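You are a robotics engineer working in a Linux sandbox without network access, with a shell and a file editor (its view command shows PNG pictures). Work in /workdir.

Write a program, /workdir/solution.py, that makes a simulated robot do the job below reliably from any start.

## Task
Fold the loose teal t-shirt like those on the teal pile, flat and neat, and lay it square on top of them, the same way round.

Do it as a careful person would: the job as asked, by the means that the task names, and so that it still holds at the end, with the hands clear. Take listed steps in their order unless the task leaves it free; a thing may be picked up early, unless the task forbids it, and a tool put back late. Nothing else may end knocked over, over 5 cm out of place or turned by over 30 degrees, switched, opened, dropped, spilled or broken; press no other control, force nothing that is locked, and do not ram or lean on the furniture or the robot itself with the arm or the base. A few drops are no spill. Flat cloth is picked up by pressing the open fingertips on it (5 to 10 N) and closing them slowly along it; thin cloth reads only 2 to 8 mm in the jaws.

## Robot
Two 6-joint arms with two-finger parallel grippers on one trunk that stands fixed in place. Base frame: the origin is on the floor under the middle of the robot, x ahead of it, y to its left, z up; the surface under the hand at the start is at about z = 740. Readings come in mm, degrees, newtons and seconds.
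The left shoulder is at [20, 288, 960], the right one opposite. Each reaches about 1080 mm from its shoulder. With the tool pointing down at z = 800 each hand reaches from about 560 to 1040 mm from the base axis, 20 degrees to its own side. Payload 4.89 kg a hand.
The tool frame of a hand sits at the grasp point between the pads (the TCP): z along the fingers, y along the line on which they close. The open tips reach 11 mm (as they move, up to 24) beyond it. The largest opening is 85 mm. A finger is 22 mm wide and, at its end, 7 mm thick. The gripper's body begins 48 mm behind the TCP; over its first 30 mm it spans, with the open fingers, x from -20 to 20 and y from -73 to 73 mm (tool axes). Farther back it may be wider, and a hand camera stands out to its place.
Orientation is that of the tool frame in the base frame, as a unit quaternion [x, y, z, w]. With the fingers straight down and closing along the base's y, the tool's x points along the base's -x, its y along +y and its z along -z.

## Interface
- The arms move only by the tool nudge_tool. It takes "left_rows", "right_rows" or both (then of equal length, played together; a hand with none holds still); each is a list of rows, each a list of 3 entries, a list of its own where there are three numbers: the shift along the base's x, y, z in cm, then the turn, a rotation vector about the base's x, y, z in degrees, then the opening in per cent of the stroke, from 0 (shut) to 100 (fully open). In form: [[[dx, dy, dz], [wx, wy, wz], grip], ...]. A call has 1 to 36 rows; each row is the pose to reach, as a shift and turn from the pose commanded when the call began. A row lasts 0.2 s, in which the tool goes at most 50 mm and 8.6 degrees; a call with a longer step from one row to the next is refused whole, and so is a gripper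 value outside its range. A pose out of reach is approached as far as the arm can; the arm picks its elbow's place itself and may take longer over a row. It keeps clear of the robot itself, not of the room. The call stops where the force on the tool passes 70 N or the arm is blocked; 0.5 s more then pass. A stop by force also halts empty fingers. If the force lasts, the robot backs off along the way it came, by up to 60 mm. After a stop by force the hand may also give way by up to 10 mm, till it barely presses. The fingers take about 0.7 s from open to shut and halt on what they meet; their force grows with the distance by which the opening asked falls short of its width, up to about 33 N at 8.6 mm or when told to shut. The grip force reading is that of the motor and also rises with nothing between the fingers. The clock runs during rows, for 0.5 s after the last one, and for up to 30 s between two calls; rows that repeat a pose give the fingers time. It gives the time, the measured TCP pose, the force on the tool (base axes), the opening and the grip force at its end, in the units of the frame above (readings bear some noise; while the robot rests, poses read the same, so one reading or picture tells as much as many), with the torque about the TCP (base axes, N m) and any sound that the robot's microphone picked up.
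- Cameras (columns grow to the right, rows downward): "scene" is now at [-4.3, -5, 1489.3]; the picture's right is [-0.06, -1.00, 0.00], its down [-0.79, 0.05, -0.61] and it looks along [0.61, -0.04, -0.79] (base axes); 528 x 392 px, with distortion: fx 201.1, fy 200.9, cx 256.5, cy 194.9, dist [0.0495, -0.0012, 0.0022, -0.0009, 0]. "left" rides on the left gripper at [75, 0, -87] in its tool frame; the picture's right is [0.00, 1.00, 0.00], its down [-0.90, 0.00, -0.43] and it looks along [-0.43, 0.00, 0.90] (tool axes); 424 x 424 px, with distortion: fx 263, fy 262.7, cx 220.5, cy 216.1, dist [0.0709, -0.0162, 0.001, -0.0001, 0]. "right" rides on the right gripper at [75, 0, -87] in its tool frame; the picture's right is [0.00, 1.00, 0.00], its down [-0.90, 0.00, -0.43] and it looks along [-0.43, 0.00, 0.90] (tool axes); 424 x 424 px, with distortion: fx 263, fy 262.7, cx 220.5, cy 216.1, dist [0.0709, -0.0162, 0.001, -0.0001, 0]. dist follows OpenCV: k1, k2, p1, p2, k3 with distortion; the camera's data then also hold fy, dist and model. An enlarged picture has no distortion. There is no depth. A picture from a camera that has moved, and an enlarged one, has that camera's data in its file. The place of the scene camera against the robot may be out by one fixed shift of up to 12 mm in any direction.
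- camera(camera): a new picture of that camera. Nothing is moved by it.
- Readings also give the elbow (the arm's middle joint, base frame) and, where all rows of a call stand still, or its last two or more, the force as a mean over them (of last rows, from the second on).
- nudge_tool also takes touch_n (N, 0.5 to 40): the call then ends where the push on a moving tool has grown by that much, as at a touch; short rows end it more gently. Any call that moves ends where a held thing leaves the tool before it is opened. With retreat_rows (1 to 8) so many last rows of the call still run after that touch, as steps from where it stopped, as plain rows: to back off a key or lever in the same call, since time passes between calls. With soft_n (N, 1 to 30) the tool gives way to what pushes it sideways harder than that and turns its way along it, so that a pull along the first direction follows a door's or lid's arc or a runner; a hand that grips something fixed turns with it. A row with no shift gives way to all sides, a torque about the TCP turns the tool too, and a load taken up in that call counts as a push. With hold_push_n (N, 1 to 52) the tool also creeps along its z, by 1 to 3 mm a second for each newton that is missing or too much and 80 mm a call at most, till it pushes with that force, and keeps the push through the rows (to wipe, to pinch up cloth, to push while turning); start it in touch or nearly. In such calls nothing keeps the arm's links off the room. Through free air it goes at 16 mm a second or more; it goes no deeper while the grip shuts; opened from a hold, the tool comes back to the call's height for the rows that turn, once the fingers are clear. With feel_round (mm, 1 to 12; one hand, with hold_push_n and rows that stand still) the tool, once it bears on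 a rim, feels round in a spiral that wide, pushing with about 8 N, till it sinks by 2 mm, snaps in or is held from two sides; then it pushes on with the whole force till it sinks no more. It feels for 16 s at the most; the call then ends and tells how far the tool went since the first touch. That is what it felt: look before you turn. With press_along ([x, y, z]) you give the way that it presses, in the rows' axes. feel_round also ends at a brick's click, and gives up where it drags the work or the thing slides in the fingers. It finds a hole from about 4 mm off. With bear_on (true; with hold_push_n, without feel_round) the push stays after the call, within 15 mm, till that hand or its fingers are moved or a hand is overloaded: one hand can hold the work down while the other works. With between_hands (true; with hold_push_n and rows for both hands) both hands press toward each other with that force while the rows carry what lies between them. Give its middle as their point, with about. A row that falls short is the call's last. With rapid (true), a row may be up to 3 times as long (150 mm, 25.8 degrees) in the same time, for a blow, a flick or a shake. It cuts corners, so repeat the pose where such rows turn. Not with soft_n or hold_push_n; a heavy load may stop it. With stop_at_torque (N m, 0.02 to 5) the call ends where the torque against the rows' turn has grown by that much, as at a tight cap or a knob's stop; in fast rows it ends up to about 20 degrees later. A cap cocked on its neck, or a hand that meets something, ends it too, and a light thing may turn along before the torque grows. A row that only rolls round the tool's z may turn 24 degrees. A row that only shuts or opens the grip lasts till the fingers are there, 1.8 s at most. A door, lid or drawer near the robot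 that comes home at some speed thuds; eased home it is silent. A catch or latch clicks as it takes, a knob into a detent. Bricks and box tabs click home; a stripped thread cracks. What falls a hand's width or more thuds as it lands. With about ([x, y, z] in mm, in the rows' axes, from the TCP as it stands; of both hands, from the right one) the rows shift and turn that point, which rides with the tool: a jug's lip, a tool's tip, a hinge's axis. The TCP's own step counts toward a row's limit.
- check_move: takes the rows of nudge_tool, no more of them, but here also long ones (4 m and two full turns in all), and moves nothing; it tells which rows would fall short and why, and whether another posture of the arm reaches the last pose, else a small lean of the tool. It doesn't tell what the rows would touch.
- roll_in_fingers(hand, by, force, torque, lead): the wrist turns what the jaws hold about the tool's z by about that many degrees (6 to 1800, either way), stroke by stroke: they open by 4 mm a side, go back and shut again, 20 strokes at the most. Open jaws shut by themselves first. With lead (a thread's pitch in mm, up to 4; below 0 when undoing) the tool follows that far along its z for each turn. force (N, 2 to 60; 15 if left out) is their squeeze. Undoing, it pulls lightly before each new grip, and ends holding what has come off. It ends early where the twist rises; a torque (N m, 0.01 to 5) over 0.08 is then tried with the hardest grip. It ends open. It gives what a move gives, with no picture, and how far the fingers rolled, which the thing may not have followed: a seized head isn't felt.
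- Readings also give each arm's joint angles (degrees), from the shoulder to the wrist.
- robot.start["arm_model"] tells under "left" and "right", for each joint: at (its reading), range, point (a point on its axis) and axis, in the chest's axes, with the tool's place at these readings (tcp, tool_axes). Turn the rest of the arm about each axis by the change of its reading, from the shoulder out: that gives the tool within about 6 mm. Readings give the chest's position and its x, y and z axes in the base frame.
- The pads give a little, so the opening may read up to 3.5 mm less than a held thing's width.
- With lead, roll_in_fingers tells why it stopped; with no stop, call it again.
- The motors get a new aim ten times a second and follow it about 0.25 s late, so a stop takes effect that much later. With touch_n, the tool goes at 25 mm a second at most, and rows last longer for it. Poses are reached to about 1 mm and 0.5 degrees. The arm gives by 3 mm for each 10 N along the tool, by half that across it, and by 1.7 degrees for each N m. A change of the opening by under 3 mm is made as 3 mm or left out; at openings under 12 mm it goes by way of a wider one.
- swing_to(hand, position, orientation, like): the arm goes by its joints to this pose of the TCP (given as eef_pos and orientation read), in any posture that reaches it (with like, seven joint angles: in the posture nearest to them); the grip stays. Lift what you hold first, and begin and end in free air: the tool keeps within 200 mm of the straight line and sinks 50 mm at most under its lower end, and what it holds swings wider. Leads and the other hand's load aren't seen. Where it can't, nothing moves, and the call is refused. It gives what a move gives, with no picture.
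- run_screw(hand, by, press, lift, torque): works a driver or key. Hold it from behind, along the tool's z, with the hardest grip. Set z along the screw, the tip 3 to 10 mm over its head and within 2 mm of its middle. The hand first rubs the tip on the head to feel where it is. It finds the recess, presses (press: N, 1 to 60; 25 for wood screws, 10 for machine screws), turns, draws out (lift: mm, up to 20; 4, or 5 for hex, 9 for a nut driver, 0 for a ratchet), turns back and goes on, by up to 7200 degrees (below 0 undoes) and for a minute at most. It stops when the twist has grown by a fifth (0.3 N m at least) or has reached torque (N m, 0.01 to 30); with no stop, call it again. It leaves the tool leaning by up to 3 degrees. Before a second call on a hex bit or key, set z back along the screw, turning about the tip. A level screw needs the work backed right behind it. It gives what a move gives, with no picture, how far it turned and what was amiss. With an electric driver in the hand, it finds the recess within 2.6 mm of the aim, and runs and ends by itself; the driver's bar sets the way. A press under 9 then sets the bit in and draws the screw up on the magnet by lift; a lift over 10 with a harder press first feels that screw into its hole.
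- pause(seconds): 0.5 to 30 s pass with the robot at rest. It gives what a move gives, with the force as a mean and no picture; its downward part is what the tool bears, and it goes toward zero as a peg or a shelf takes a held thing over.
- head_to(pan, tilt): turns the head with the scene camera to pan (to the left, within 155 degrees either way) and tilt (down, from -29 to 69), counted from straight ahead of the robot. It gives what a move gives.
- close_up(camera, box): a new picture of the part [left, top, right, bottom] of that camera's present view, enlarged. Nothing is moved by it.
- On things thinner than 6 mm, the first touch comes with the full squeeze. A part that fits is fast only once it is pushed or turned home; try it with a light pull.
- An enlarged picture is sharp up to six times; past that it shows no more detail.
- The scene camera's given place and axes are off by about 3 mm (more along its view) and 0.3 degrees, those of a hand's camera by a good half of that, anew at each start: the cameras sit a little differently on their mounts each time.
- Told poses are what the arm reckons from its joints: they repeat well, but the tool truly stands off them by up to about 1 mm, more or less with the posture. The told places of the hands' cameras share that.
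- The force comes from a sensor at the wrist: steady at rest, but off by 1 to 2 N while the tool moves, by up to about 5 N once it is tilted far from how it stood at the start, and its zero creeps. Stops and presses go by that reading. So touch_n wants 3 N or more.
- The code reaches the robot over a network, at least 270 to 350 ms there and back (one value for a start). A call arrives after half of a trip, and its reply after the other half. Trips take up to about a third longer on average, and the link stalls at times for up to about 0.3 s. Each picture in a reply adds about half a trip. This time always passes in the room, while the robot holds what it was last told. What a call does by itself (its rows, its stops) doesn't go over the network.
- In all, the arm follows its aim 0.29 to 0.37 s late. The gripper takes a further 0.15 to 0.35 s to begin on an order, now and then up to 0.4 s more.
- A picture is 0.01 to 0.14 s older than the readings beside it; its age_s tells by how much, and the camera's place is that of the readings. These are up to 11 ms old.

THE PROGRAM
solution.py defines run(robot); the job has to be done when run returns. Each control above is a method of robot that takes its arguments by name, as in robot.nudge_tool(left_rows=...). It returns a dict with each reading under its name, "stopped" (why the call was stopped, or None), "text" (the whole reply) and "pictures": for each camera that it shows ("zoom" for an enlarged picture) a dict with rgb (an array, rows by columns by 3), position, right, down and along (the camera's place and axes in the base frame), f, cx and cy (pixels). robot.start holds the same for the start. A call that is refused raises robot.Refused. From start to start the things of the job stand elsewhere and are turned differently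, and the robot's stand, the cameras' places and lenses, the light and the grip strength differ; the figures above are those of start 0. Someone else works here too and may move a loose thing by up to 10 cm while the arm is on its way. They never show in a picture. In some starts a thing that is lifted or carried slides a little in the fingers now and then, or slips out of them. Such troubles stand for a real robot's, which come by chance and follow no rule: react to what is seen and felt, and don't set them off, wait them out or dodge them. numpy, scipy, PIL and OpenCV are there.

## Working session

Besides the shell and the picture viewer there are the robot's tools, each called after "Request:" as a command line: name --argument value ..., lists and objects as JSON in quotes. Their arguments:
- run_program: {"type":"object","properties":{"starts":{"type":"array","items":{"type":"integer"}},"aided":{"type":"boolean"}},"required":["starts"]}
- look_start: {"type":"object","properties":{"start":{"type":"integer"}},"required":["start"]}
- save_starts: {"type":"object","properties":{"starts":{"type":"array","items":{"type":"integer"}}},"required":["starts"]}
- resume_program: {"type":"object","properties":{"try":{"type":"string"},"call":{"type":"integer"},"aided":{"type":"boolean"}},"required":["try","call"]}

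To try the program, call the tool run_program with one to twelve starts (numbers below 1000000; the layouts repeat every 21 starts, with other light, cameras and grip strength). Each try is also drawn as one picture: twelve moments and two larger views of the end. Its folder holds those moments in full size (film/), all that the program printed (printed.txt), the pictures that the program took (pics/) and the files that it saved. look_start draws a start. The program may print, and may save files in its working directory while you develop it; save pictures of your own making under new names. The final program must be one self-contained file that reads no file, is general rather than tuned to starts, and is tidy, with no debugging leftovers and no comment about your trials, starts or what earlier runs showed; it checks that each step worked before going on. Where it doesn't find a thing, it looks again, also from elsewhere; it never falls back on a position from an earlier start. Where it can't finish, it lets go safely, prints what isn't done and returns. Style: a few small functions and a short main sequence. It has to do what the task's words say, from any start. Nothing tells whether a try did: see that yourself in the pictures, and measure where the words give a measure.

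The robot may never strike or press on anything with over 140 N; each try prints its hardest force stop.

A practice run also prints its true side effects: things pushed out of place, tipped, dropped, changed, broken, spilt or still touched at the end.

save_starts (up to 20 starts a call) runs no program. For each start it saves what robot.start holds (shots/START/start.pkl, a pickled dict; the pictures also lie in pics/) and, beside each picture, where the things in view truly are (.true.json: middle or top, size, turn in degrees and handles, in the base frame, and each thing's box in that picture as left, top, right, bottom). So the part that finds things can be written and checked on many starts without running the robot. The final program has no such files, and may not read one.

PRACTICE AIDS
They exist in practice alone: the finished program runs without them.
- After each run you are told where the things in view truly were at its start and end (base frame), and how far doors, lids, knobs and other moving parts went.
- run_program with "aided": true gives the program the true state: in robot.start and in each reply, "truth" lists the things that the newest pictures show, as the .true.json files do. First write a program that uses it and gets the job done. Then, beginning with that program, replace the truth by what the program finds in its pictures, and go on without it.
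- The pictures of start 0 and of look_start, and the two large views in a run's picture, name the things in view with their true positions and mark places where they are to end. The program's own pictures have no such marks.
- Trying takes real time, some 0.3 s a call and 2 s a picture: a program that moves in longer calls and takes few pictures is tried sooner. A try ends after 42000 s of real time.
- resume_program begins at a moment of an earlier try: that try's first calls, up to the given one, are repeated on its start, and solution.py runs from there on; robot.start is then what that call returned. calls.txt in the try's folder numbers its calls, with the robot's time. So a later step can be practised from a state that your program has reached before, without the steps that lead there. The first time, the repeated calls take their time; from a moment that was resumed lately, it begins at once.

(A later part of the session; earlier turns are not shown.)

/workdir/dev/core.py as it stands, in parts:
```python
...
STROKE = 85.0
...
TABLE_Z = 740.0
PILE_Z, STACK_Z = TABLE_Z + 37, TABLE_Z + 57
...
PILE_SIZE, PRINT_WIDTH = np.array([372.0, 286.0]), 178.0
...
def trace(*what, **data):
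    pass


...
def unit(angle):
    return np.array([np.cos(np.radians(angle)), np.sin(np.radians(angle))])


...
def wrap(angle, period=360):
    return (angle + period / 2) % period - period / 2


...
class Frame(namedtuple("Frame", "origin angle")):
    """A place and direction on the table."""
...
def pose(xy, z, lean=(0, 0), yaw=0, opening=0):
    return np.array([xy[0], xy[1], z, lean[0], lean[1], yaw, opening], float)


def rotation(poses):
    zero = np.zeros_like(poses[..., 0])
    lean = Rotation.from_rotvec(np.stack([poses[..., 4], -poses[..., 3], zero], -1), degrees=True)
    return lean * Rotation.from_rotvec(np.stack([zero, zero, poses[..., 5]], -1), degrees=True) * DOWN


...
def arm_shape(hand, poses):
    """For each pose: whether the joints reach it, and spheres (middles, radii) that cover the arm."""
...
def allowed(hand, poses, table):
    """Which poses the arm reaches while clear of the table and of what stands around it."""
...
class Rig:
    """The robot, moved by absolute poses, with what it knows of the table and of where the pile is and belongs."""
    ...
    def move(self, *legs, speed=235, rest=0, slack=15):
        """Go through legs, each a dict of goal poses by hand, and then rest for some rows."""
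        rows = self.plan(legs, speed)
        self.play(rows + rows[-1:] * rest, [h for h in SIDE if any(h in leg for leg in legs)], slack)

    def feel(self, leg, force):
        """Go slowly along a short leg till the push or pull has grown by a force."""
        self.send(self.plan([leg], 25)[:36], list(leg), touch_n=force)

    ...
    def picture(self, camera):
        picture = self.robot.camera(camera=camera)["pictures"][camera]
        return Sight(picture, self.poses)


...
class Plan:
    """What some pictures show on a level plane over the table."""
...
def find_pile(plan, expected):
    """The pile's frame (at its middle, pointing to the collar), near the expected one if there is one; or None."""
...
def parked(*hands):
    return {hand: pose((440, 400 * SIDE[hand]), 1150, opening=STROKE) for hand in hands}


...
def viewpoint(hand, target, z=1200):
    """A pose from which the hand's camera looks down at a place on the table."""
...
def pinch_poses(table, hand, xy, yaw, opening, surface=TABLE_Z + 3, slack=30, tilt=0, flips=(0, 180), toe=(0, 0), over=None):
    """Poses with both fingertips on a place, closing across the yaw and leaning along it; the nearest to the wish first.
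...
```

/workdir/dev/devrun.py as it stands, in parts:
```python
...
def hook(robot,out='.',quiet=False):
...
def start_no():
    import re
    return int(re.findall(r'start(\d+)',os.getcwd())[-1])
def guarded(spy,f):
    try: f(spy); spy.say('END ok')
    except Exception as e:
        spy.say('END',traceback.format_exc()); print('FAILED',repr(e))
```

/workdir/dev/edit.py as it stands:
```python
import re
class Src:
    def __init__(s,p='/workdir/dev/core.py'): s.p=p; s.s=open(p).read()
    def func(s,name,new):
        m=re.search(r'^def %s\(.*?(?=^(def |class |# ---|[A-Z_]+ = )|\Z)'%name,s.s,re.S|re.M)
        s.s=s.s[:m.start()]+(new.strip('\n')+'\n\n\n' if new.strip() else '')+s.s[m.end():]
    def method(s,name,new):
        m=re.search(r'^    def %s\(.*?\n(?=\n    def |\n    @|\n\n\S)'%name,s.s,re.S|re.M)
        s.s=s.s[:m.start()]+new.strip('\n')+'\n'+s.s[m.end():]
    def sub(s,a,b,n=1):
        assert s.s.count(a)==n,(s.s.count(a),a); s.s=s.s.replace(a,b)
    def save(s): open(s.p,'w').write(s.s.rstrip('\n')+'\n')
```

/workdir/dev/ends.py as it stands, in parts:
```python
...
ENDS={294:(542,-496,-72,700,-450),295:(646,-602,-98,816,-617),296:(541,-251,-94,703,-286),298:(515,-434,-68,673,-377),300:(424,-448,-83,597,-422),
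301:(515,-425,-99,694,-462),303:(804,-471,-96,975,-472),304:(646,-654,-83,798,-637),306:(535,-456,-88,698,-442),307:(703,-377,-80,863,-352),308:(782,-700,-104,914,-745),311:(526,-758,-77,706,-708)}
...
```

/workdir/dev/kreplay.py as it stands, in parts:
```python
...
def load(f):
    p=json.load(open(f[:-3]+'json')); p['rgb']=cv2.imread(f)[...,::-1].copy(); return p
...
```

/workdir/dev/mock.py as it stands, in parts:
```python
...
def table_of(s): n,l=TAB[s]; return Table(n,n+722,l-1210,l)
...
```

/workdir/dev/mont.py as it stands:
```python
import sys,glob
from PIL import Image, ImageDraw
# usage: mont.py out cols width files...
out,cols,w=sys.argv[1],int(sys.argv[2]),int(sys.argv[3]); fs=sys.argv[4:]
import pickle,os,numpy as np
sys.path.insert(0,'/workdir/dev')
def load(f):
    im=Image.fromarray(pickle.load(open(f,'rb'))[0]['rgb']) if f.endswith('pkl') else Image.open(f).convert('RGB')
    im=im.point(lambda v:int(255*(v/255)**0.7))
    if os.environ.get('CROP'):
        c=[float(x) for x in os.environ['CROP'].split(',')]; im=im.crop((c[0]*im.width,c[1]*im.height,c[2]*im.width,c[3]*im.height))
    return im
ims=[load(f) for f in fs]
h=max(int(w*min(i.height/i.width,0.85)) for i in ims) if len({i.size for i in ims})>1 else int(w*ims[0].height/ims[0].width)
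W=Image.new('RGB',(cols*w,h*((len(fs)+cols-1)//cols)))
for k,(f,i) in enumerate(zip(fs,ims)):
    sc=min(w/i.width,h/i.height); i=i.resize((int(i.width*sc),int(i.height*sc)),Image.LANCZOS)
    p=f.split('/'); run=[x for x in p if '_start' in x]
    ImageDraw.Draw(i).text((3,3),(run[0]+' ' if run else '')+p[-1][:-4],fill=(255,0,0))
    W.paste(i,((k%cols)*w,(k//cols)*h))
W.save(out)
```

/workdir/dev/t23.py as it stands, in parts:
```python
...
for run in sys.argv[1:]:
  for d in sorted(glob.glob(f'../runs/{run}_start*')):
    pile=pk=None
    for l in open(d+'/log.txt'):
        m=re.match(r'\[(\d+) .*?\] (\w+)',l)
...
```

```bash
cd /workdir/dev
diff core.py core_v18.py && python kreplay.py ../runs/028_start* 2>&1 | cut -c1-150; grep -H -E "\] (hold|stacked|TROUBLE)" ../runs/028_start*/log.txt | sed 's/array//g; s/..\/runs\///; s/\/log.txt//' | cut -c1-200
```

```text
../runs/028_start358 80 80
../runs/028_start360 60 60
../runs/028_start362 71 71
../runs/028_start363 61 61
../runs/028_start365 70 70
../runs/028_start367 70 70
../runs/028_start368 71 71
../runs/028_start369 62 62
FAILED SystemError('other camera ../runs/028_start371/pics/100_left.png')
../runs/028_start371 76 263
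../runs/028_start373 70 70
Trouble: the shirt has a pleat
FAILED SystemError('other camera ../runs/028_start374/pics/136_right.png')
../runs/028_start374 106 304
../runs/028_start376 60 60
028_start358:[60 182s 5] hold 138.00
028_start358:[70 220s 5] stacked [(([13.7, -7.9]), 3.375016444300968)] [-185.  -144.7] [188.2 140.8] 161.60
028_start360:[50 144s 3] hold 138.00
028_start360:[60 181s 3] stacked [(([12.9, -9.6]), -3.0954505806925283)] [-190.3 -148. ] [189.3 138.1] 168.82
028_start362:[55 162s 3] hold 138.00
028_start362:[66 201s 3] stacked [(([13.9, -1.1]), 1.4596312715926558)] [-178.9 -158.4] [184.7 142.2] 171.89
028_start363:[50 146s 2] hold 138.00
028_start363:[61 186s 3] stacked [(([17.5, -0.8]), 3.525659929568377)] [-186.2 -150.9] [184.7 148.8] 159.05
028_start365:[55 166s 3] hold 138.00
028_start365:[65 205s 4] stacked [(([13.2, -0.4]), 2.196295476489098)] [-179.3 -143.9] [188.4 153.2] 171.05
028_start367:[55 161s 4] hold 138.00
028_start367:[65 198s 5] stacked [(([11.1, -1. ]), 1.5184293721249844)] [-185.8 -139.2] [180.4 140.8] 166.57
028_start368:[55 157s 3] hold 138.00
028_start368:[66 197s 4] stacked [(([ 8.7, -4.3]), 2.9718795993877336)] [-189.6 -147.5] [182.8 154.1] 171.24
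028_start369:[50 147s 2] hold 138.00
028_start369:[62 189s 3] stacked [(([7.1, 3.7]), 5.087604416644524)] [-187.9 -145.7] [187.6 146.9] 172.37
028_start373:[55 161s 3] hold 138.00
028_start373:[65 199s 4] stacked [(([26.3, -2.2]), 2.9396819809799695)] [-188.  -145.3] [189.1 145.4] 174.83
028_start374:[55 166s 3] hold 138.00
028_start374:[66 206s 3] stacked [(([ 28.6, -12.2]), 8.836941158716428)] [-191.7 -137.5] [196.4 136.6] 147.08
028_start374:[66 206s 4] TROUBLE the shirt has a pleat
028_start376:[50 151s 2] hold 138.00
028_start376:[60 188s 3] stacked [(([ 7. , -2.4]), -0.733349698493555)] [-187.  -140.2] [177.4 138.1] 166.00
```

```bash
cd /workdir/dev && sed -n 44,80p ../runs/028_start371/calls.txt; cat ends.py end.py
```

```text
44 123.7 s camera
45 128.9 s nudge_tool
46 135.1 s nudge_tool
47 142.4 s nudge_tool
48 144.1 s nudge_tool
49 150.3 s nudge_tool
50 150.6 s camera
51 158.8 s nudge_tool
52 161.5 s nudge_tool
53 166.0 s nudge_tool
54 170.9 s nudge_tool
55 171.2 s camera
56 175.3 s nudge_tool
57 178.2 s nudge_tool
58 182.1 s nudge_tool
59 183.2 s nudge_tool
60 184.4 s nudge_tool
61 185.6 s nudge_tool
62 186.9 s nudge_tool
63 190.8 s nudge_tool
64 193.9 s nudge_tool
65 196.8 s nudge_tool
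66 200.8 s nudge_tool
67 202.1 s nudge_tool
68 205.2 s nudge_tool
69 205.6 s camera
70 209.5 s nudge_tool
71 212.2 s nudge_tool
72 216.7 s nudge_tool
73 221.0 s nudge_tool
74 221.3 s camera
75 225.7 s nudge_tool
76 226.0 s camera
77 226.5 s camera
78 228.0 s head_to
79 230.8 s nudge_tool
80 231.1 s camera
# start: (pile x, y, turn, neck x, y) truly at the end
ENDS={294:(542,-496,-72,700,-450),295:(646,-602,-98,816,-617),296:(541,-251,-94,703,-286),298:(515,-434,-68,673,-377),300:(424,-448,-83,597,-422),
301:(515,-425,-99,694,-462),303:(804,-471,-96,975,-472),304:(646,-654,-83,798,-637),306:(535,-456,-88,698,-442),307:(703,-377,-80,863,-352),308:(782,-700,-104,914,-745),311:(526,-758,-77,706,-708)}
ENDS.update({316:(647,-601,-98,807,-650),318:(609,-361,-71,774,-325),320:(573,-512,-96,745,-535),323:(738,-501,-75,903,-467),325:(647,-653,-83,810,-626),326:(553,-574,-78,710,-536),
329:(790,-699,-102,972,-740),330:(602,-363,-100,767,-396),331:(697,-452,-77,867,-416),333:(489,-365,-84,645,-386),334:(545,-379,-93,711,-399)})
ENDS.update({336:(542,-496,-72,699,-435),337:(645,-604,-98,815,-634),338:(541,-251,-94,709,-280),340:(515,-434,-68,676,-386),341:(571,-512,-95,737,-524),343:(520,-423,-100,685,-463),
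345:(808,-471,-95,969,-484),348:(535,-456,-88,693,-459),349:(700,-380,-80,857,-361),353:(525,-757,-77,679,-734),356:(582,-285,-85,764,-262)})
"""end.py run: the last right-hand picture of each try, in the frame of the pile's true place at the end"""
import sys,glob,json,numpy as np,cv2,geo
from core import *
from ends import ENDS
ims=[]
for d in sorted(glob.glob(f'/workdir/runs/{sys.argv[1]}_start*')):
    n=int(d.split('start')[1])
    if n not in ENDS: continue
    x,y,t,nx,ny=ENDS[n]; pile=Frame(np.array([x,y],float),t+90)
    f=sorted(glob.glob(d+'/pics/*_right.png'))[-1]; p=json.load(open(f[:-3]+'json')); p['rgb']=cv2.imread(f)[...,::-1].copy()
    cam=np.array(p['position']); poses={'left':pose((440,400),1150,opening=85),'right':pose((-900,-900),100)}
    s=Sight(p,poses); tab=Table(x-300,x+300,y-300,y+300)
    def E(z):
        plan=Plan([s],tab,z); return pile.local(plan.places(largest(plan.cloth)))
    lo,hi=E(779),E(795); pr=find_prints(Plan([s],tab,797))
    a0,a1,b0,b1=hi[:,0].min(),lo[:,0].max(),lo[:,1].min(),lo[:,1].max()
    print(n,'along %4.0f %4.0f across %4.0f %4.0f size %3.0f x %3.0f'%(a0,a1,b0,b1,a1-a0,b1-b0),'neck',pile.local([nx,ny]).round(),'print',[(pile.local(q.origin).round().tolist(),round(float(wrap(q.angle-pile.angle)),1)) for q in pr],'camera',pile.local(cam[:2]).round())
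    A,B=np.meshgrid(np.arange(230,-230,-1.),np.arange(195,-195,-1.),indexing='ij'); P=np.dstack([pile.world(np.dstack([A,B])),0*A+787])
    im=cv2.remap(p['rgb'],*project(p,P),cv2.INTER_CUBIC); g=np.float32(im); im=np.uint8(np.clip((g/np.median(g[100:400,80:300,1]))**.9*135,0,255)); px=lambda a,b:(int(195-b),int(230-a))
    cv2.rectangle(im,px(186,143),px(-186,-143),(255,255,0),1); cv2.circle(im,px(*pile.local([nx,ny])),3,(255,0,255),-1)
    cv2.putText(im,str(n),(3,455),0,.6,(255,0,0),2); ims.append(im)
c=4; ims+=[ims[0]*0]*(-len(ims)%c); geo.save('/tmp/a.png',np.vstack([np.hstack(ims[i:i+c]) for i in range(0,len(ims),c)]))
```

```bash
cd /workdir/dev && cat >> ends.py <<'E'
ENDS.update({358:(648,-603,-98,818,-619),360:(609,-361,-71,778,-329),362:(571,-509,-96,742,-535),363:(424,-448,-83,599,-440),365:(739,-499,-76,907,-457),367:(645,-653,-83,806,-629),
368:(553,-575,-78,717,-550),369:(535,-456,-88,702,-446),371:(783,-697,-105,923,-727),373:(698,-452,-77,876,-416),376:(545,-379,-93,706,-405)})
E
python end.py 028; cp /tmp/a.png /tmp/end028.png; sed -n '/half Frame/,/TROUBLE/p' ../runs/028_start374/log.txt | head -50 | cut -c1-170
```

```text
358 along -180  189 across -148  137 size 369 x 285 neck [171.   8.] print [([17.0, -10.0], 3.7)] camera [-142.  -25.]
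360 along -193  187 across -150  141 size 380 x 291 neck [170. -25.] print [([10.0, -9.0], -3.6)] camera [-141.   49.]
362 along -175  189 across -162  141 size 364 x 302 neck [173.  -8.] print [([17.0, -4.0], 3.1)] camera [-137.  -19.]
363 along -184  187 across -149  151 size 371 x 300 neck [175. -13.] print [([17.0, 2.0], 2.8)] camera [-72.   5.]
365 along -178  194 across -147  156 size 372 x 303 neck [173.   0.] print [([15.0, -2.0], 3.7)] camera [-135.   32.]
367 along -187  181 across -141  140 size 369 x 281 neck [163.   4.] print [([10.0, -1.0], 1.3)] camera [-141.   14.]
368 along -191  183 across -149  152 size 374 x 302 neck [166. -10.] print [([7.0, -6.0], 2.7)] camera [-142.   28.]
369 along -188  185 across -150  144 size 373 x 295 neck [167.   4.] print [([5.0, 1.0], 4.9)] camera [-149.    1.]
371 along -179  172 across -155  156 size 351 x 311 neck [143.   7.] print [([26.0, 40.0], 2.6)] camera [-168.  -33.]
373 along -187  191 across -149  143 size 377 x 292 neck [182.  -5.] print [([25.0, -7.0], 3.3)] camera [-139.   28.]
376 along -190  178 across -141  140 size 367 x 282 neck [162. -18.] print [([4.0, -3.0], -1.8)] camera [-150.   -9.]
[44 126s 2] half Frame([ 475. -117.],267.4) 372.91 51.18
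[45 131s 2]   . l[381, -476, 767, -31, -28, 47] w54.0 F[] r[545, -495, 766, -12, 7, -3] w54.0 F[] !! 
[46 136s 2]   . l[381, -476, 767, -31, -28, 47] w4.2 F[] r[545, -495, 766, -12, 7, -3] w4.2 F[] !! 
[47 143s 2]   . l[396, 142, 788, -1, -30, 47] w4.2 F[] r[576, 135, 788, -1, -30, -3] w4.2 F[] !! 
[47 143s 2] flap
[48 145s 2]   . l[396, 142, 788, -1, -30, 47] w28.0 F[] r[576, 135, 788, -1, -30, -3] w28.0 F[] !! 
[49 151s 2]   . l[440, 400, 1150, 0, 0, 0] w85.0 F[] r[464, -758, 1200, 1, 0, 0] w85.0 F[] !! 
[49 151s 2]     pic 070_right.png call 50
[50 151s 2] pile Frame([ 531. -760.],12.1) Frame([ 530. -760.],11.8) 0.86
[50 151s 3] push 1 225.00
[51 156s 3]   . l[440, 400, 1150, 0, 0, 0] w85.0 F[] r[569, -944, 802, -1, 4, -78] w85.0 F[] !! 
[52 158s 3]   . l[440, 400, 1150, 0, 0, 0] w85.0 F[] r[569, -944, 757, -1, 4, -78] w85.0 F[] !! 
[53 162s 3]   . l[440, 400, 1150, 0, 0, 0] w85.0 F[] r[516, -691, 757, -1, 4, -78] w85.0 F[] !! 
[54 166s 3]   . l[440, 400, 1150, 0, 0, 0] w85.0 F[] r[414, -539, 1200, 1, 0, 0] w85.0 F[] !! 
[54 166s 3]     pic 076_right.png call 55
[55 166s 3] pile Frame([ 481. -551.],14.8) Frame([ 481. -542.],14.0) 0.85
[55 166s 3] hold 138.00
[56 171s 3]   . l[427, -68, 1150, 2, 0, 0] w85.0 F[] r[440, -400, 1150, 0, 0, 0] w85.0 F[] !! 
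[56 171s 3]     pic 079_left.png call 57
[57 171s 3] packet Frame([ 464. -158.],446.2) 0.00
[57 171s 3] extent [[-2.0, -2.0, 0.0], [339.0, 322.0, 334.0]] [[-139.0, -135.0, -135.0], [127.0, 131.0, 140.0]]
[58 178s 3]   . l[402, -135, 766, -6, 6, -3] w64.0 F[] r[545, -148, 768, -28, 12, 167] w64.0 F[] !! 
[59 182s 3]   . l[402, -135, 766, -6, 6, -3] w4.2 F[] r[545, -148, 768, -28, 12, 167] w4.2 F[] !! 
[59 182s 3] print [0. 0.] 0.00
[59 182s 3] swing 63.44 {'left': -5.999999999999908, 'right': 28.514674904953694}
[60 189s 3]   . l[639, -407, 1157, 29, -46, -76] w4.2 F[] r[683, -564, 1162, -7, 28, 94] w4.2 F[] !! 
[60 189s 3]     pic 084_right.png call 61
[61 189s 3] over None
[62 194s 3]   . l[333, -497, 815, -28, -41, -76] w4.2 F[] r[361, -653, 819, -7, 28, 94] w4.2 F[] !! 
[62 194s 3] down
[63 196s 3]   . l[333, -497, 815, -28, -41, -76] w28.0 F[] r[361, -653, 819, -7, 28, 94] w28.0 F[] !! 
[64 204s 3]   . l[440, 400, 1150, 0, 0, 0] w85.0 F[] r[397, -586, 1096, -2, 9, 31] w66.0 F[] !! 
[65 206s 3]   . l[440, 400, 1150, 0, 0, 0] w85.0 F[] r[411, -542, 1200, 1, 0, 0] w85.0 F[] !! 
[65 206s 3]     pic 091_right.png call 66
[66 206s 3] stacked [(array([ 28.6, -12.2]), 8.836941158716428)] [-191.7 -137.5] [196.4 136.6] 147.08
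[66 206s 4] TROUBLE the shirt has a pleat
```

View /tmp/end028.png

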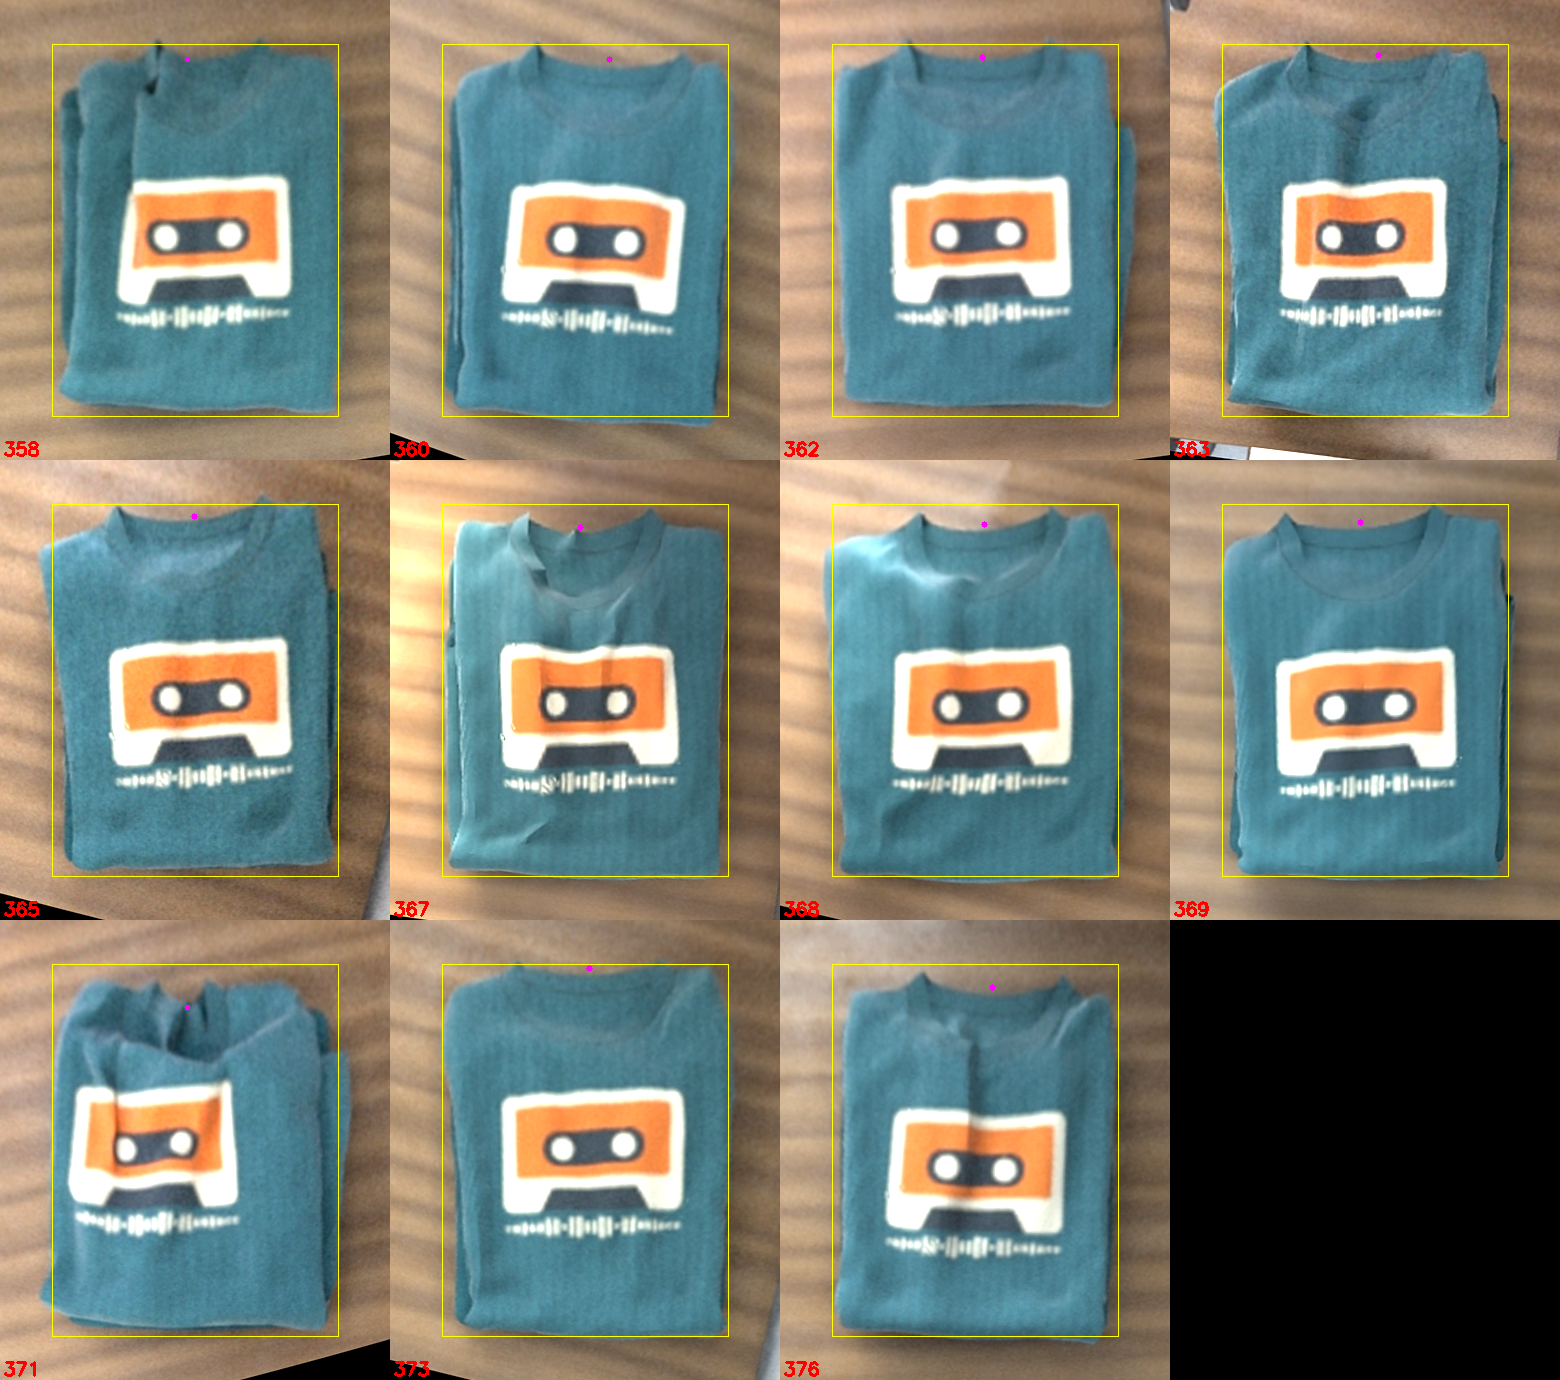

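```bash
cd /workdir/dev && cat > t25.py <<'E'
import re,glob,numpy as np
R=[]
for d in sorted(glob.glob('../runs/02[068]_start*')):
    L=open(d+'/log.txt').read().split('\n'); k=int(d.split('start')[1]); hold=146 if '020_' in d else 126 if '026_' in d else 138
    i=next((i for i,l in enumerate(L) if '] stacked' in l),None)
    if i is None: continue
    L=L[:i+1]; j=max(i for i,l in enumerate(L) if '] swing' in l); n=re.findall(r'-?\d+\.?\d*(?:e-\d+)?',L[j].split('swing')[1])
    P=lambda l:[eval(x) for x in re.findall(r'[lr](\[.*?\]) w',l)]
    pin=P(L[j-2]); top=P(L[j+1]); h=max(i for i,l in enumerate(L) if '] half' in l); hp=P(L[h+1])
    w=L[-1].split()[-1]; ang=re.findall(r'\), (-?[\d.]+)\)',L[-1])
    R.append((k%21,k,hold,w,ang[:1] and round(float(ang[0]),1),'further %3.0f tl %3.0f tr %3.0f'%tuple(map(float,n[:3])),'pinchL',pin[0][:2],'topL',top[0][3:5],'topR',top[1][3:5],'halfL',hp[0][:2],hp[0][3:]))
for r in sorted(R): print(*r)
E
python t25.py; R=../runs; python mont.py /tmp/a.png 4 400 $R/028_start374/s044_right.pkl $R/028_start374/s057_left.pkl $R/028_start374/s061_right.pkl $R/028_start374/s066_right.pkl $R/028_start358/s044_right.pkl $R/028_start358/s062_left.pkl $R/028_start358/s066_right.pkl $R/028_start358/s070_right.pkl $R/028_start376/s044_right.pkl $R/028_start376/s052_left.pkl $R/028_start376/s056_right.pkl $R/028_start376/s060_right.pkl
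```

```text
0 336 126 171.17 3.5 further  24 tl  36 tr   0 pinchL [378, 128] topL [14, -52] topR [0, 0] halfL [534, -255] [0, 6, -1]
1 316 146 169.29 2.6 further  19 tl  37 tr  -1 pinchL [459, -29] topL [11, -62] topR [0, 0] halfL [434, -364] [-8, 4, 18]
1 337 126 166.05 2.3 further  22 tl  30 tr   0 pinchL [461, -49] topL [24, -53] topR [0, 0] halfL [434, -373] [-8, 2, 27]
1 358 138 161.60 3.4 further  22 tl  36 tr   0 pinchL [483, -12] topL [23, -59] topR [0, 0] halfL [452, -367] [-8, 0, 39]
2 338 126 168.28 -3.3 further   7 tl  24 tr   0 pinchL [391, 188] topL [4, -34] topR [0, 0] halfL [549, -42] [0, 6, -1]
3 318 146 170.25 1.1 further   4 tl  31 tr  -0 pinchL [381, 203] topL [21, -29] topR [-1, 0] halfL [550, -120] [0, 6, -1]
3 360 138 168.82 -3.1 further   2 tl  36 tr   0 pinchL [388, 196] topL [17, -34] topR [0, 0] halfL [547, -124] [0, 6, -2]
4 340 126 165.94 1.1 further   0 tl  36 tr   0 pinchL [390, 156] topL [13, -34] topR [0, 0] halfL [552, -190] [0, 6, -1]
5 320 146 174.34 1.3 further  22 tl  30 tr  -0 pinchL [378, 84] topL [16, -61] topR [-1, 0] halfL [549, -291] [0, 6, -1]
5 341 126 162.95 7.2 further  22 tl  36 tr  -0 pinchL [376, 98] topL [22, -55] topR [0, 0] halfL [537, -293] [0, 6, -2]
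5 362 138 171.89 1.5 further  18 tl  36 tr   0 pinchL [373, 93] topL [14, -62] topR [0, 0] halfL [542, -289] [0, 6, -2]
6 363 138 159.05 3.5 further   1 tl  36 tr  -0 pinchL [368, 160] topL [10, -36] topR [0, 0] halfL [529, -219] [0, 6, -2]
7 343 126 168.79 -0.0 further  21 tl  36 tr   0 pinchL [379, 98] topL [21, -59] topR [0, 0] halfL [552, -188] [0, 6, 0]
8 323 146 172.59 4.8 further  20 tl  36 tr  -0 pinchL [563, 116] topL [24, -46] topR [11, 0] halfL [713, -270] [24, 5, -2]
8 365 138 171.05 2.2 further  20 tl  36 tr   0 pinchL [549, 118] topL [35, -34] topR [18, 0] halfL [714, -263] [24, 5, -2]
9 345 126 170.99 4.0 further  11 tl  36 tr   0 pinchL [569, 48] topL [36, -50] topR [6, 0] halfL [711, -265] [24, 5, -2]
10 325 146 173.17 4.0 further  23 tl  30 tr  -0 pinchL [370, 42] topL [20, -55] topR [-1, 0] halfL [553, -329] [12, 6, -2]
10 367 138 166.57 1.5 further  27 tl  24 tr   0 pinchL [389, -7] topL [19, -50] topR [0, 0] halfL [372, -336] [-24, 7, -2]
11 326 146 164.02 5.1 further  29 tl  31 tr   0 pinchL [378, 48] topL [19, -50] topR [0, 0] halfL [547, -302] [0, 6, 0]
11 368 138 171.24 3.0 further  29 tl  30 tr   0 pinchL [369, 46] topL [19, -50] topR [0, 0] halfL [534, -299] [0, 6, -2]
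12 348 126 158.54 2.4 further  32 tl  36 tr   0 pinchL [382, 113] topL [16, -62] topR [0, 0] halfL [542, -251] [0, 6, -1]
12 369 138 172.37 5.1 further  32 tl  36 tr   0 pinchL [384, 121] topL [16, -62] topR [0, 0] halfL [547, -255] [0, 6, -1]
13 349 126 170.04 0.9 further  24 tl  36 tr  -0 pinchL [533, 191] topL [26, -51] topR [12, 0] halfL [686, -162] [0, 6, -2]
14 329 146 169.61 5.3 further  18 tl  36 tr  -0 pinchL [497, -60] topL [21, -59] topR [0, 0] halfL [492, -412] [-15, -19, 59]
15 330 146 166.86 -0.6 further  20 tl  30 tr  -0 pinchL [368, 195] topL [26, -56] topR [0, 0] halfL [548, -128] [0, 6, 0]
16 331 146 169.25 2.8 further  20 tl  36 tr  -0 pinchL [495, 161] topL [22, -55] topR [12, 0] halfL [662, -220] [0, 6, -1]
16 373 138 174.83 2.9 further  25 tl  36 tr  -0 pinchL [496, 159] topL [28, -50] topR [12, 0] halfL [657, -222] [0, 6, -1]
17 353 126 159.35 2.4 further  63 tl  -6 tr  34 pinchL [411, -135] topL [29, -46] topR [-8, 33] halfL [375, -474] [-27, -24, 47]
17 374 138 147.08 8.8 further  63 tl  -6 tr  29 pinchL [402, -135] topL [29, -46] topR [-7, 28] halfL [381, -476] [-31, -28, 47]
18 333 146 165.99 -0.5 further   1 tl  30 tr  -0 pinchL [363, 204] topL [9, -30] topR [-3, -5] halfL [535, -142] [0, 6, -1]
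19 334 146 173.68 -1.8 further  20 tl  36 tr   0 pinchL [380, 192] topL [1, -60] topR [6, 0] halfL [561, -168] [0, 6, -1]
19 376 138 166.00 -0.7 further  25 tl  30 tr   0 pinchL [378, 203] topL [10, -51] topR [6, 0] halfL [547, -166] [0, 6, -1]
20 356 126 166.90 4.5 further  12 tl  30 tr   0 pinchL [409, 193] topL [15, -30] topR [0, 0] halfL [575, -71] [0, 6, -1]
```

View /tmp/a.png

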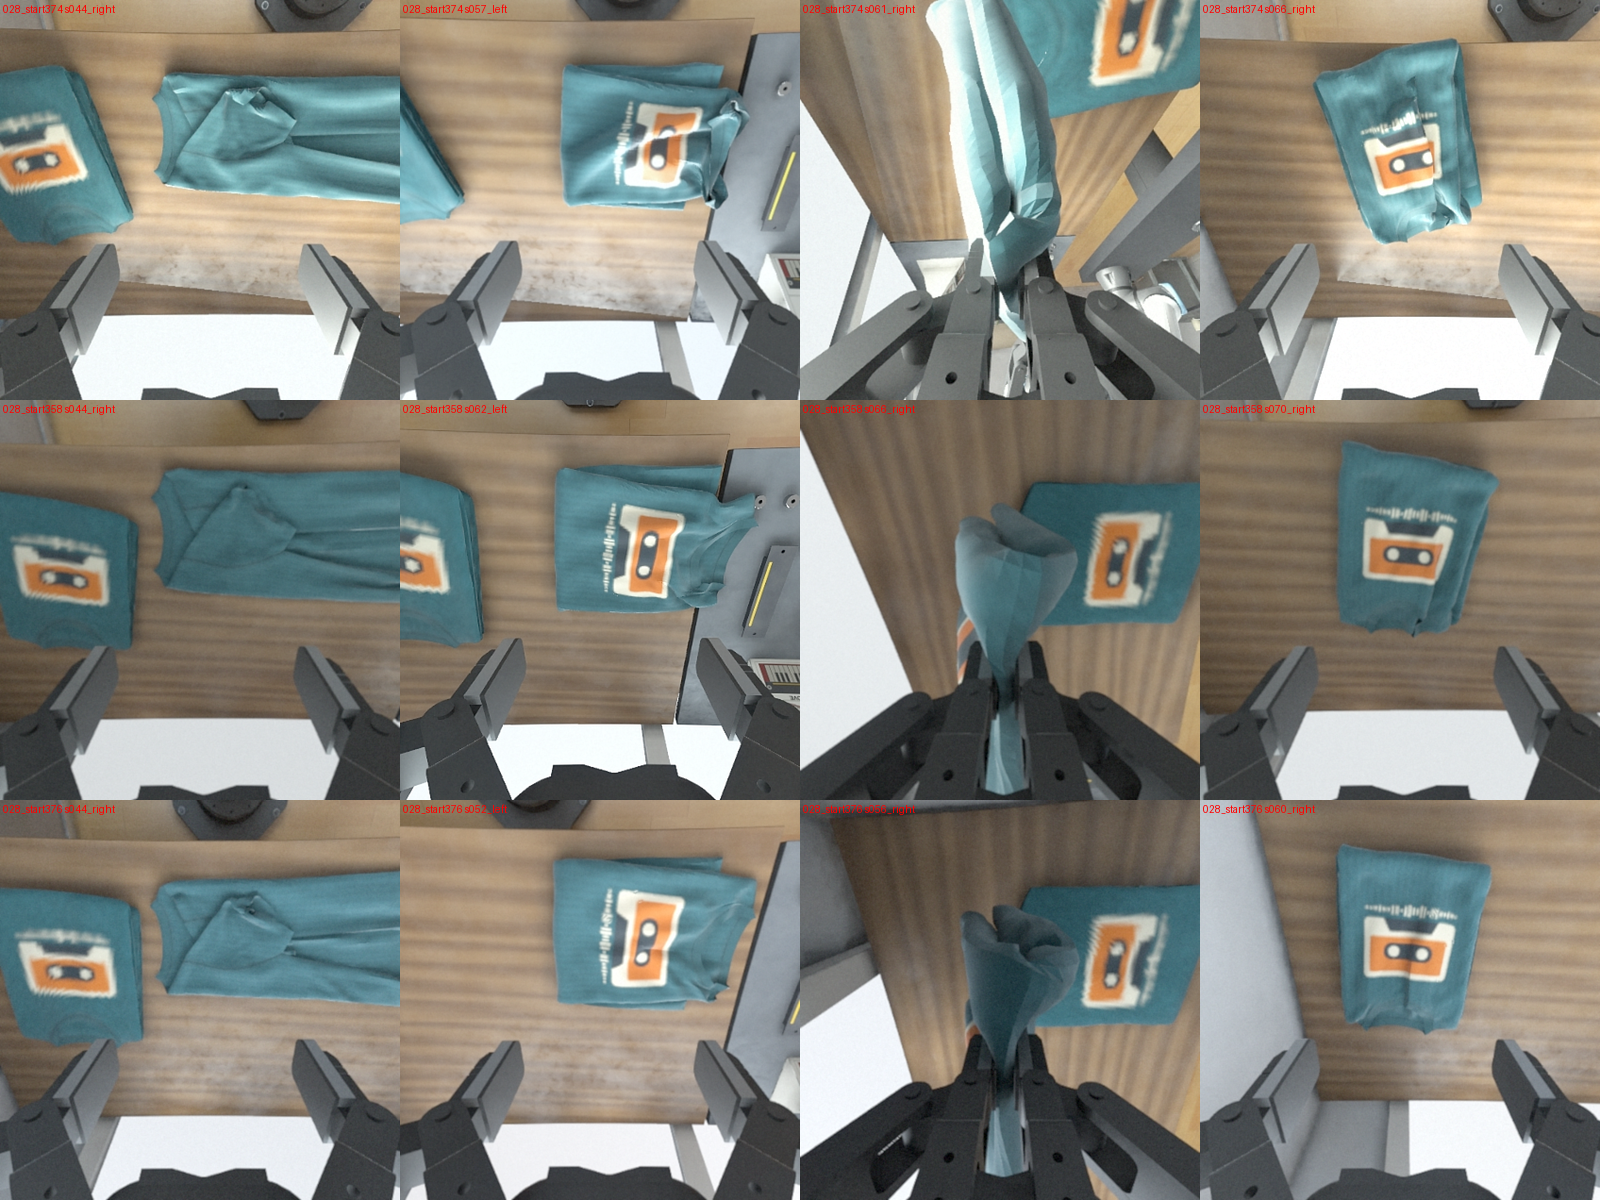

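```bash
cd /workdir/dev && cat > t26.py <<'E'
import pickle,glob,re
from mock import *
s=pickle.load(open('../shots/0/start.pkl','rb')); print([j['range'] for j in s['arm_model']['right']['joints']] if 'joints' in s['arm_model']['right'] else s['arm_model']['right'])
for d in sorted(glob.glob('../runs/02[068]_start*')):
    L=open(d+'/log.txt').read().split('\n')
    for i,l in enumerate(L):
        if '] push 0' in l: print(d[-12:],l.split(']')[1],[re.findall(r' (r\[.*)',x)[0].replace(' !! ','') for x in L[i+2:i+4] if ' r[' in x])
T=table_of(17)
print('max inward tilt of the left at the fold')
for y in (-180,-140,-100,-60,-20,20,60):
    print(y,[ (lambda P:int(P[0][3]) if len(P) else None)(pinch_poses(T,'left',np.array([x,y]),-3,64,747,0,36,(0,),np.array([0,6.]))) for x in range(380,581,20)])
print('left at the near shoulder: yaw, lean')
for y in (-480,-420,-370,-330):
    print(y,[ (lambda P:P[0][3:6].round().astype(int).tolist() if len(P) else None)(pinch_poses(T,'left',np.array([x,y]),-3,54,744,90,0,toe=np.array([0,6.]))) for x in range(370,651,40)])
E
python t26.py
```

```text
{'at': [-0.57, -9.93, 0.0, 103.61, 93.71, 89.95, -0.59], 'range': [[-170.0, 170.0], [-95.0, 112.0], [0.0, 0.0], [2.0, 164.0], [-66.0, 273.0], [-170.0, 170.0], [-175.0, 175.0]], 'point': [[60.0, -420.0, 0.0], [61.4, -282.0, 0.0], [61.4, -282.0, 0.0], [-13.2, -412.3, 418.6], [378.0, -416.1, 393.5], [379.2, -289.2, 393.5], [479.3, -290.1, 293.5]], 'axis': [[0.0, 0.0, 1.0], [0.0099, 1.0, 0.0], [0.0, 0.0, 0.0], [0.0099, 1.0, 0.0], [-0.0099, -1.0, 0.0], [-1.0, 0.0099, -0.0005], [0.0005, 0.0009, -1.0]], 'slides': [False, False, False, False, False, False, False], 'tcp': [479.3, -289.9, 151.5], 'tool_axes': [[-1.0, -0.0004, -0.0005], [-0.0004, 1.0, 0.0009], [0.0005, 0.0009, -1.0]]}
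020_start316  push 0 -115.98 ['r[905, -446, 758, -8, 1, -9] w83.2 F[0.0, -0.6, 0.4]', 'r[757, -423, 757, -8, 1, -9] w83.2 F[1.7, -0.3, -0.4]']
020_start316  push 0 122.66 ['r[329, -354, 757, -8, 1, -9] w85.2 F[0.3, 0.0, 0.0]', 'r[483, -378, 760, -8, 1, -9] w85.6 F[-7.7, 1.8, 9.2]']
020_start329  push 0 -248.07 ['r[1088, -432, 765, 38, -9, -13] w83.2 F[1.1, 0.1, 6.8]', 'r[816, -367, 764, 37, -9, -13] w83.2 F[10.9, -1.8, 15.2]']
020_start329  push 0 264.43 ['r[383, -262, 757, 8, -2, -13] w85.3 F[0.6, 0.0, 0.2]', 'r[672, -332, 760, 7, -2, -14] w86.4 F[-5.3, 2.1, 6.7]']
026_start337  push 0 -69.44 ['r[911, -395, 757, -8, 1, -9] w85.0 F[]', 'r[808, -379, 757, -8, 1, -9] w85.0 F[]']
026_start337  push 0 79.74 ['r[379, -308, 757, 4, -1, -9] w85.0 F[]', 'r[492, -326, 757, 4, -1, -9] w85.0 F[]']
026_start345  push 0 -160.14 ['r[1053, -352, 760, 28, -2, -5] w85.0 F[]', 'r[860, -335, 760, 28, -2, -5] w85.0 F[]']
026_start345  push 0 167.22 ['r[426, -289, 757, 8, -1, -5] w85.0 F[]', 'r[627, -306, 757, 8, -1, -5] w85.0 F[]']
026_start350  push 0 -249.71 ['r[1088, -438, 760, 39, -10, -14] w85.0 F[]', 'r[812, -370, 760, 39, -10, -14] w85.0 F[]']
028_start358  push 0 -68.39 ['r[913, -393, 757, -8, 1, -9] w85.0 F[]', 'r[812, -377, 757, -8, 1, -9] w85.0 F[]']
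028_start358  push 0 76.16 ['r[385, -307, 757, 8, -1, -9] w85.0 F[]', 'r[494, -323, 757, 8, -1, -9] w85.0 F[]']
028_start371  push 0 -248.17 ['r[1088, -433, 760, 39, -9, -14] w85.0 F[]', 'r[814, -366, 760, 39, -9, -14] w85.0 F[]']
max inward tilt of the left at the fold
-180 [-17, -11, -5, -5, 0, 6, 12, 18, 24, 30, 36]
-140 [-11, -5, 0, 0, 6, 12, 18, 24, 30, 36, 36]
-100 [-5, 0, 6, 12, 18, 24, 24, 30, 36, 36, 36]
-60 [6, 12, 12, 18, 24, 30, 36, 36, 36, 36, 36]
-20 [18, 18, 24, 30, 36, 36, 36, 36, 36, 36, 36]
20 [24, 30, 36, 36, 36, 36, 36, 36, 36, 36, 36]
60 [36, 36, 36, 36, 36, 36, 36, 36, 36, 36, 36]
left at the near shoulder: yaw, lean
-480 [[-28, -24, 47], [-12, -21, 67], [-14, -27, 67], [4, -24, -83], [16, -25, -63], [25, -27, -53], [21, -36, -63], None]
-420 [[-22, -11, 37], [-15, -10, 47], [-13, -13, 57], [5, -11, -73], [14, -12, -53], [23, -9, -33], [28, -12, -33], [38, -19, -33]]
-370 [[-25, -2, 17], [-13, 2, 17], [-8, 0, 37], [2, 1, -63], [13, 0, -23], [25, 0, -13], [36, 4, -3], [36, -2, -13]]
-330 [[-24, 7, -3], [-18, 7, -3], [-6, 6, -3], [0, 6, -3], [6, 6, -3], [12, 5, -3], [18, 5, -3], [30, 4, -3]]
```

```bash
cd /workdir/dev && cat > e15.py <<'E'
from edit import Src
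s=Src()
s.func('push_path','''
def push_path(table, pile, axis, shift):
    """The right hand's poses for sliding the pile along one of its axes with the open fingers, or None."""
    way = pile.angle + 90 * axis + 180 * (shift < 0)
    face, travel, tilts = pile.origin - unit(way) * PILE_SIZE[axis] / 2, abs(shift), range(8, -41, -4)

    def poses(stops, tilt, yaw):
        # Leaned far back, the hand is held higher so that its camera clears the pile.
        size = 11 * abs(unit(tilt)).sum()
        z = TABLE_Z + size + max(0, -tilt - 28) * 1.2
        path = np.array([pose(face + unit(way) * (along - size), z + height, tilt * unit(way), yaw, STROKE) for along, height in stops])
        return [{"right": p} for p in path] if allowed("right", path, table).all() else None

    leaving = (travel, 5), (travel - 30, 5), (travel - 30, 120)
    for gap, tilt, yaw in product((34, 18), tilts, sorted((wrap(way), wrap(way + 180)), key=abs)):
        path = poses(((-gap, 120), (-gap, 50), (-gap, 5), *leaving), tilt, yaw)
        if path:
            return path[:3] + next(filter(None, (poses(leaving, eased, yaw) for eased in tilts)))
    return None
''')
s.save()
E
python e15.py && cat > probe.py <<'E'
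import core,devrun,numpy as np
from core import *
def pull(spy):
    rig=Rig(spy); pile=Frame(np.array([859.,-382]),-13.9); d=np.array([-74,-320,0,0,0,0,0.])
    path=[{'right':p['right']+d} for p in push_path(rig.table,pile,0,-250)]; spy.say([p['right'].round().tolist() for p in path])
    rig.move({**path[0],**parked('left')},path[1]); rig.feel(path[2],12)
    spy.say('old height:'); rig.feel({'right':path[2]['right']-[0,0,14,0,0,0,0]},12); rig.move(path[2])
    spy.say('pull'); a,b=path[2]['right'],path[3]['right']
    for t in (.15,.3,.5,.75,1): rig.move({'right':a+(b-a)*t},speed=110)
    rig.move(*path[4:],{'right':viewpoint('right',[540,-640])}); s=rig.picture('right'); core.trace('seen',find_pile(Plan([s],rig.table,PILE_Z),None),truth=True)
    for t in spy.truth: spy.say(t['name'],t.get('centre'),t.get('yaw'))
def reach(spy):
    rig=Rig(spy); rig.move({'right':pose((560,-560),1150,opening=85),'left':pose((520,0),1050,opening=85)}); now=rig.poses['left']
    def check(p):
        P=np.array([pose(p[:2]+[60,0],900,p[3:5],p[5]),p+[0,0,70,0,0,0,0],p]); turns=(rotation(P)*rotation(now).inv()).as_rotvec(degrees=True)
        r=spy.check_move(left_rows=[[((q[:3]-now[:3])/10).tolist(),t.tolist(),70.] for q,t in zip(P,turns)])
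        _,m,rad=arm_shape('left',P[-1:]); g=np.hypot(m[0,:,0]+30,m[0,:,1])-rad-110; i=g.argmin()
        spy.say(p[:6].round().astype(int).tolist(),'trunk gap',round(g[i]),'sphere',i,m[0,i].round(),bool(allowed('left',P[-1:],rig.table)[0]),'|',r['text'].replace('\n',' ')[:330])
    for x,y in ((400,-135),(450,-135),(490,-100),(400,-50)):
        for t in (0,12,24,36): check(pose((x,y),768,(t,6),-3,64))
    for x,y in ((380,-476),(430,-476),(440,-367),(490,-412)):
        for yaw,t in ((-83,24),(-63,24),(-43,30),(-23,24),(-3,24)): check(pose((x,y),768,t*unit(yaw)+[0,4],yaw,54))
def go(spy): {371:pull,374:reach}[devrun.start_no()](spy)
E
cat > /workdir/solution.py <<'E'
import sys; sys.path.insert(0,'/workdir/dev'); import devrun, probe
def run(robot): devrun.guarded(devrun.hook(robot), probe.go)
E
```

```text
(no output)
```

Request:
run_program --starts '[371,374]' --aided true

```text
start 371: the program ran to its end; ended at 20 s after 10 calls; force stops 1, the hardest at 80 N; side effects: gig pile was pushed out of place; gig pile is still touched; picture: runs/029_start371/film.png
truly, at the start (base frame, mm): loose teal t-shirt middle [716.0, -364.0, 781.0], its own corners (two of the hem, then the upper outer ends) [[588.0, -303.0, 742.0], [719.0, -346.0, 741.0], [621.0, -429.0, 743.0], [658.0, -277.0, 741.0]], the middle of its top edge [854.0, -392.0, 749.0], 13% lying open
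truly, at the end (base frame, mm): loose teal t-shirt middle [716.0, -364.0, 781.0], its own corners (two of the hem, then the upper outer ends) [[588.0, -303.0, 742.0], [719.0, -346.0, 741.0], [621.0, -429.0, 743.0], [658.0, -277.0, 741.0]], the middle of its top edge [854.0, -392.0, 749.0], 13% lying open; folded teal t-shirt middle [589.0, -648.0, 749.0], turned -107.0 degrees; folded teal t-shirt middle [550.0, -647.0, 769.0], turned -105.0 degrees; white piano key middle [562.0, 400.0, 746.0], turned -89.0 degrees; white piano key middle [562.0, 450.0, 746.0], turned -89.0 degrees; white piano key middle [562.0, 500.0, 746.0], turned -88.0 degrees; white piano key middle [562.0, 550.0, 746.0], turned -91.0 degrees
FAILED Trouble('a move was cut short (stopped in row 2 (right hand): the force on the tool passed its limit at 80 N (the readings are from after the stop); the commanded pose is now the measured one)')

start 374: the program ran to its end; ended at 15 s after 37 calls; force stops 0; side effects: none; picture: runs/029_start374/film.png
truly, at the start (base frame, mm): loose teal t-shirt middle [602.0, -390.0, 781.0], its own corners (two of the hem, then the upper outer ends) [[476.0, -324.0, 742.0], [605.0, -372.0, 741.0], [504.0, -451.0, 743.0], [547.0, -301.0, 741.0]], the middle of its top edge [739.0, -424.0, 749.0], 13% lying open; folded teal t-shirt middle [532.0, -759.0, 769.0], turned -78.0 degrees; folded teal t-shirt middle [544.0, -746.0, 749.0], turned -80.0 degrees; grey key cover middle [565.0, 300.0, 747.0], turned 0.0 degrees
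truly, at the end (base frame, mm): loose teal t-shirt middle [602.0, -390.0, 781.0], its own corners (two of the hem, then the upper outer ends) [[476.0, -324.0, 742.0], [605.0, -372.0, 741.0], [504.0, -451.0, 743.0], [547.0, -301.0, 741.0]], the middle of its top edge [739.0, -424.0, 749.0], 13% lying open; grey key cover middle [565.0, 300.0, 747.0], turned 0.0 degrees; folded teal t-shirt middle [532.0, -759.0, 769.0], turned -78.0 degrees; folded teal t-shirt middle [544.0, -746.0, 749.0], turned -80.0 degrees
```

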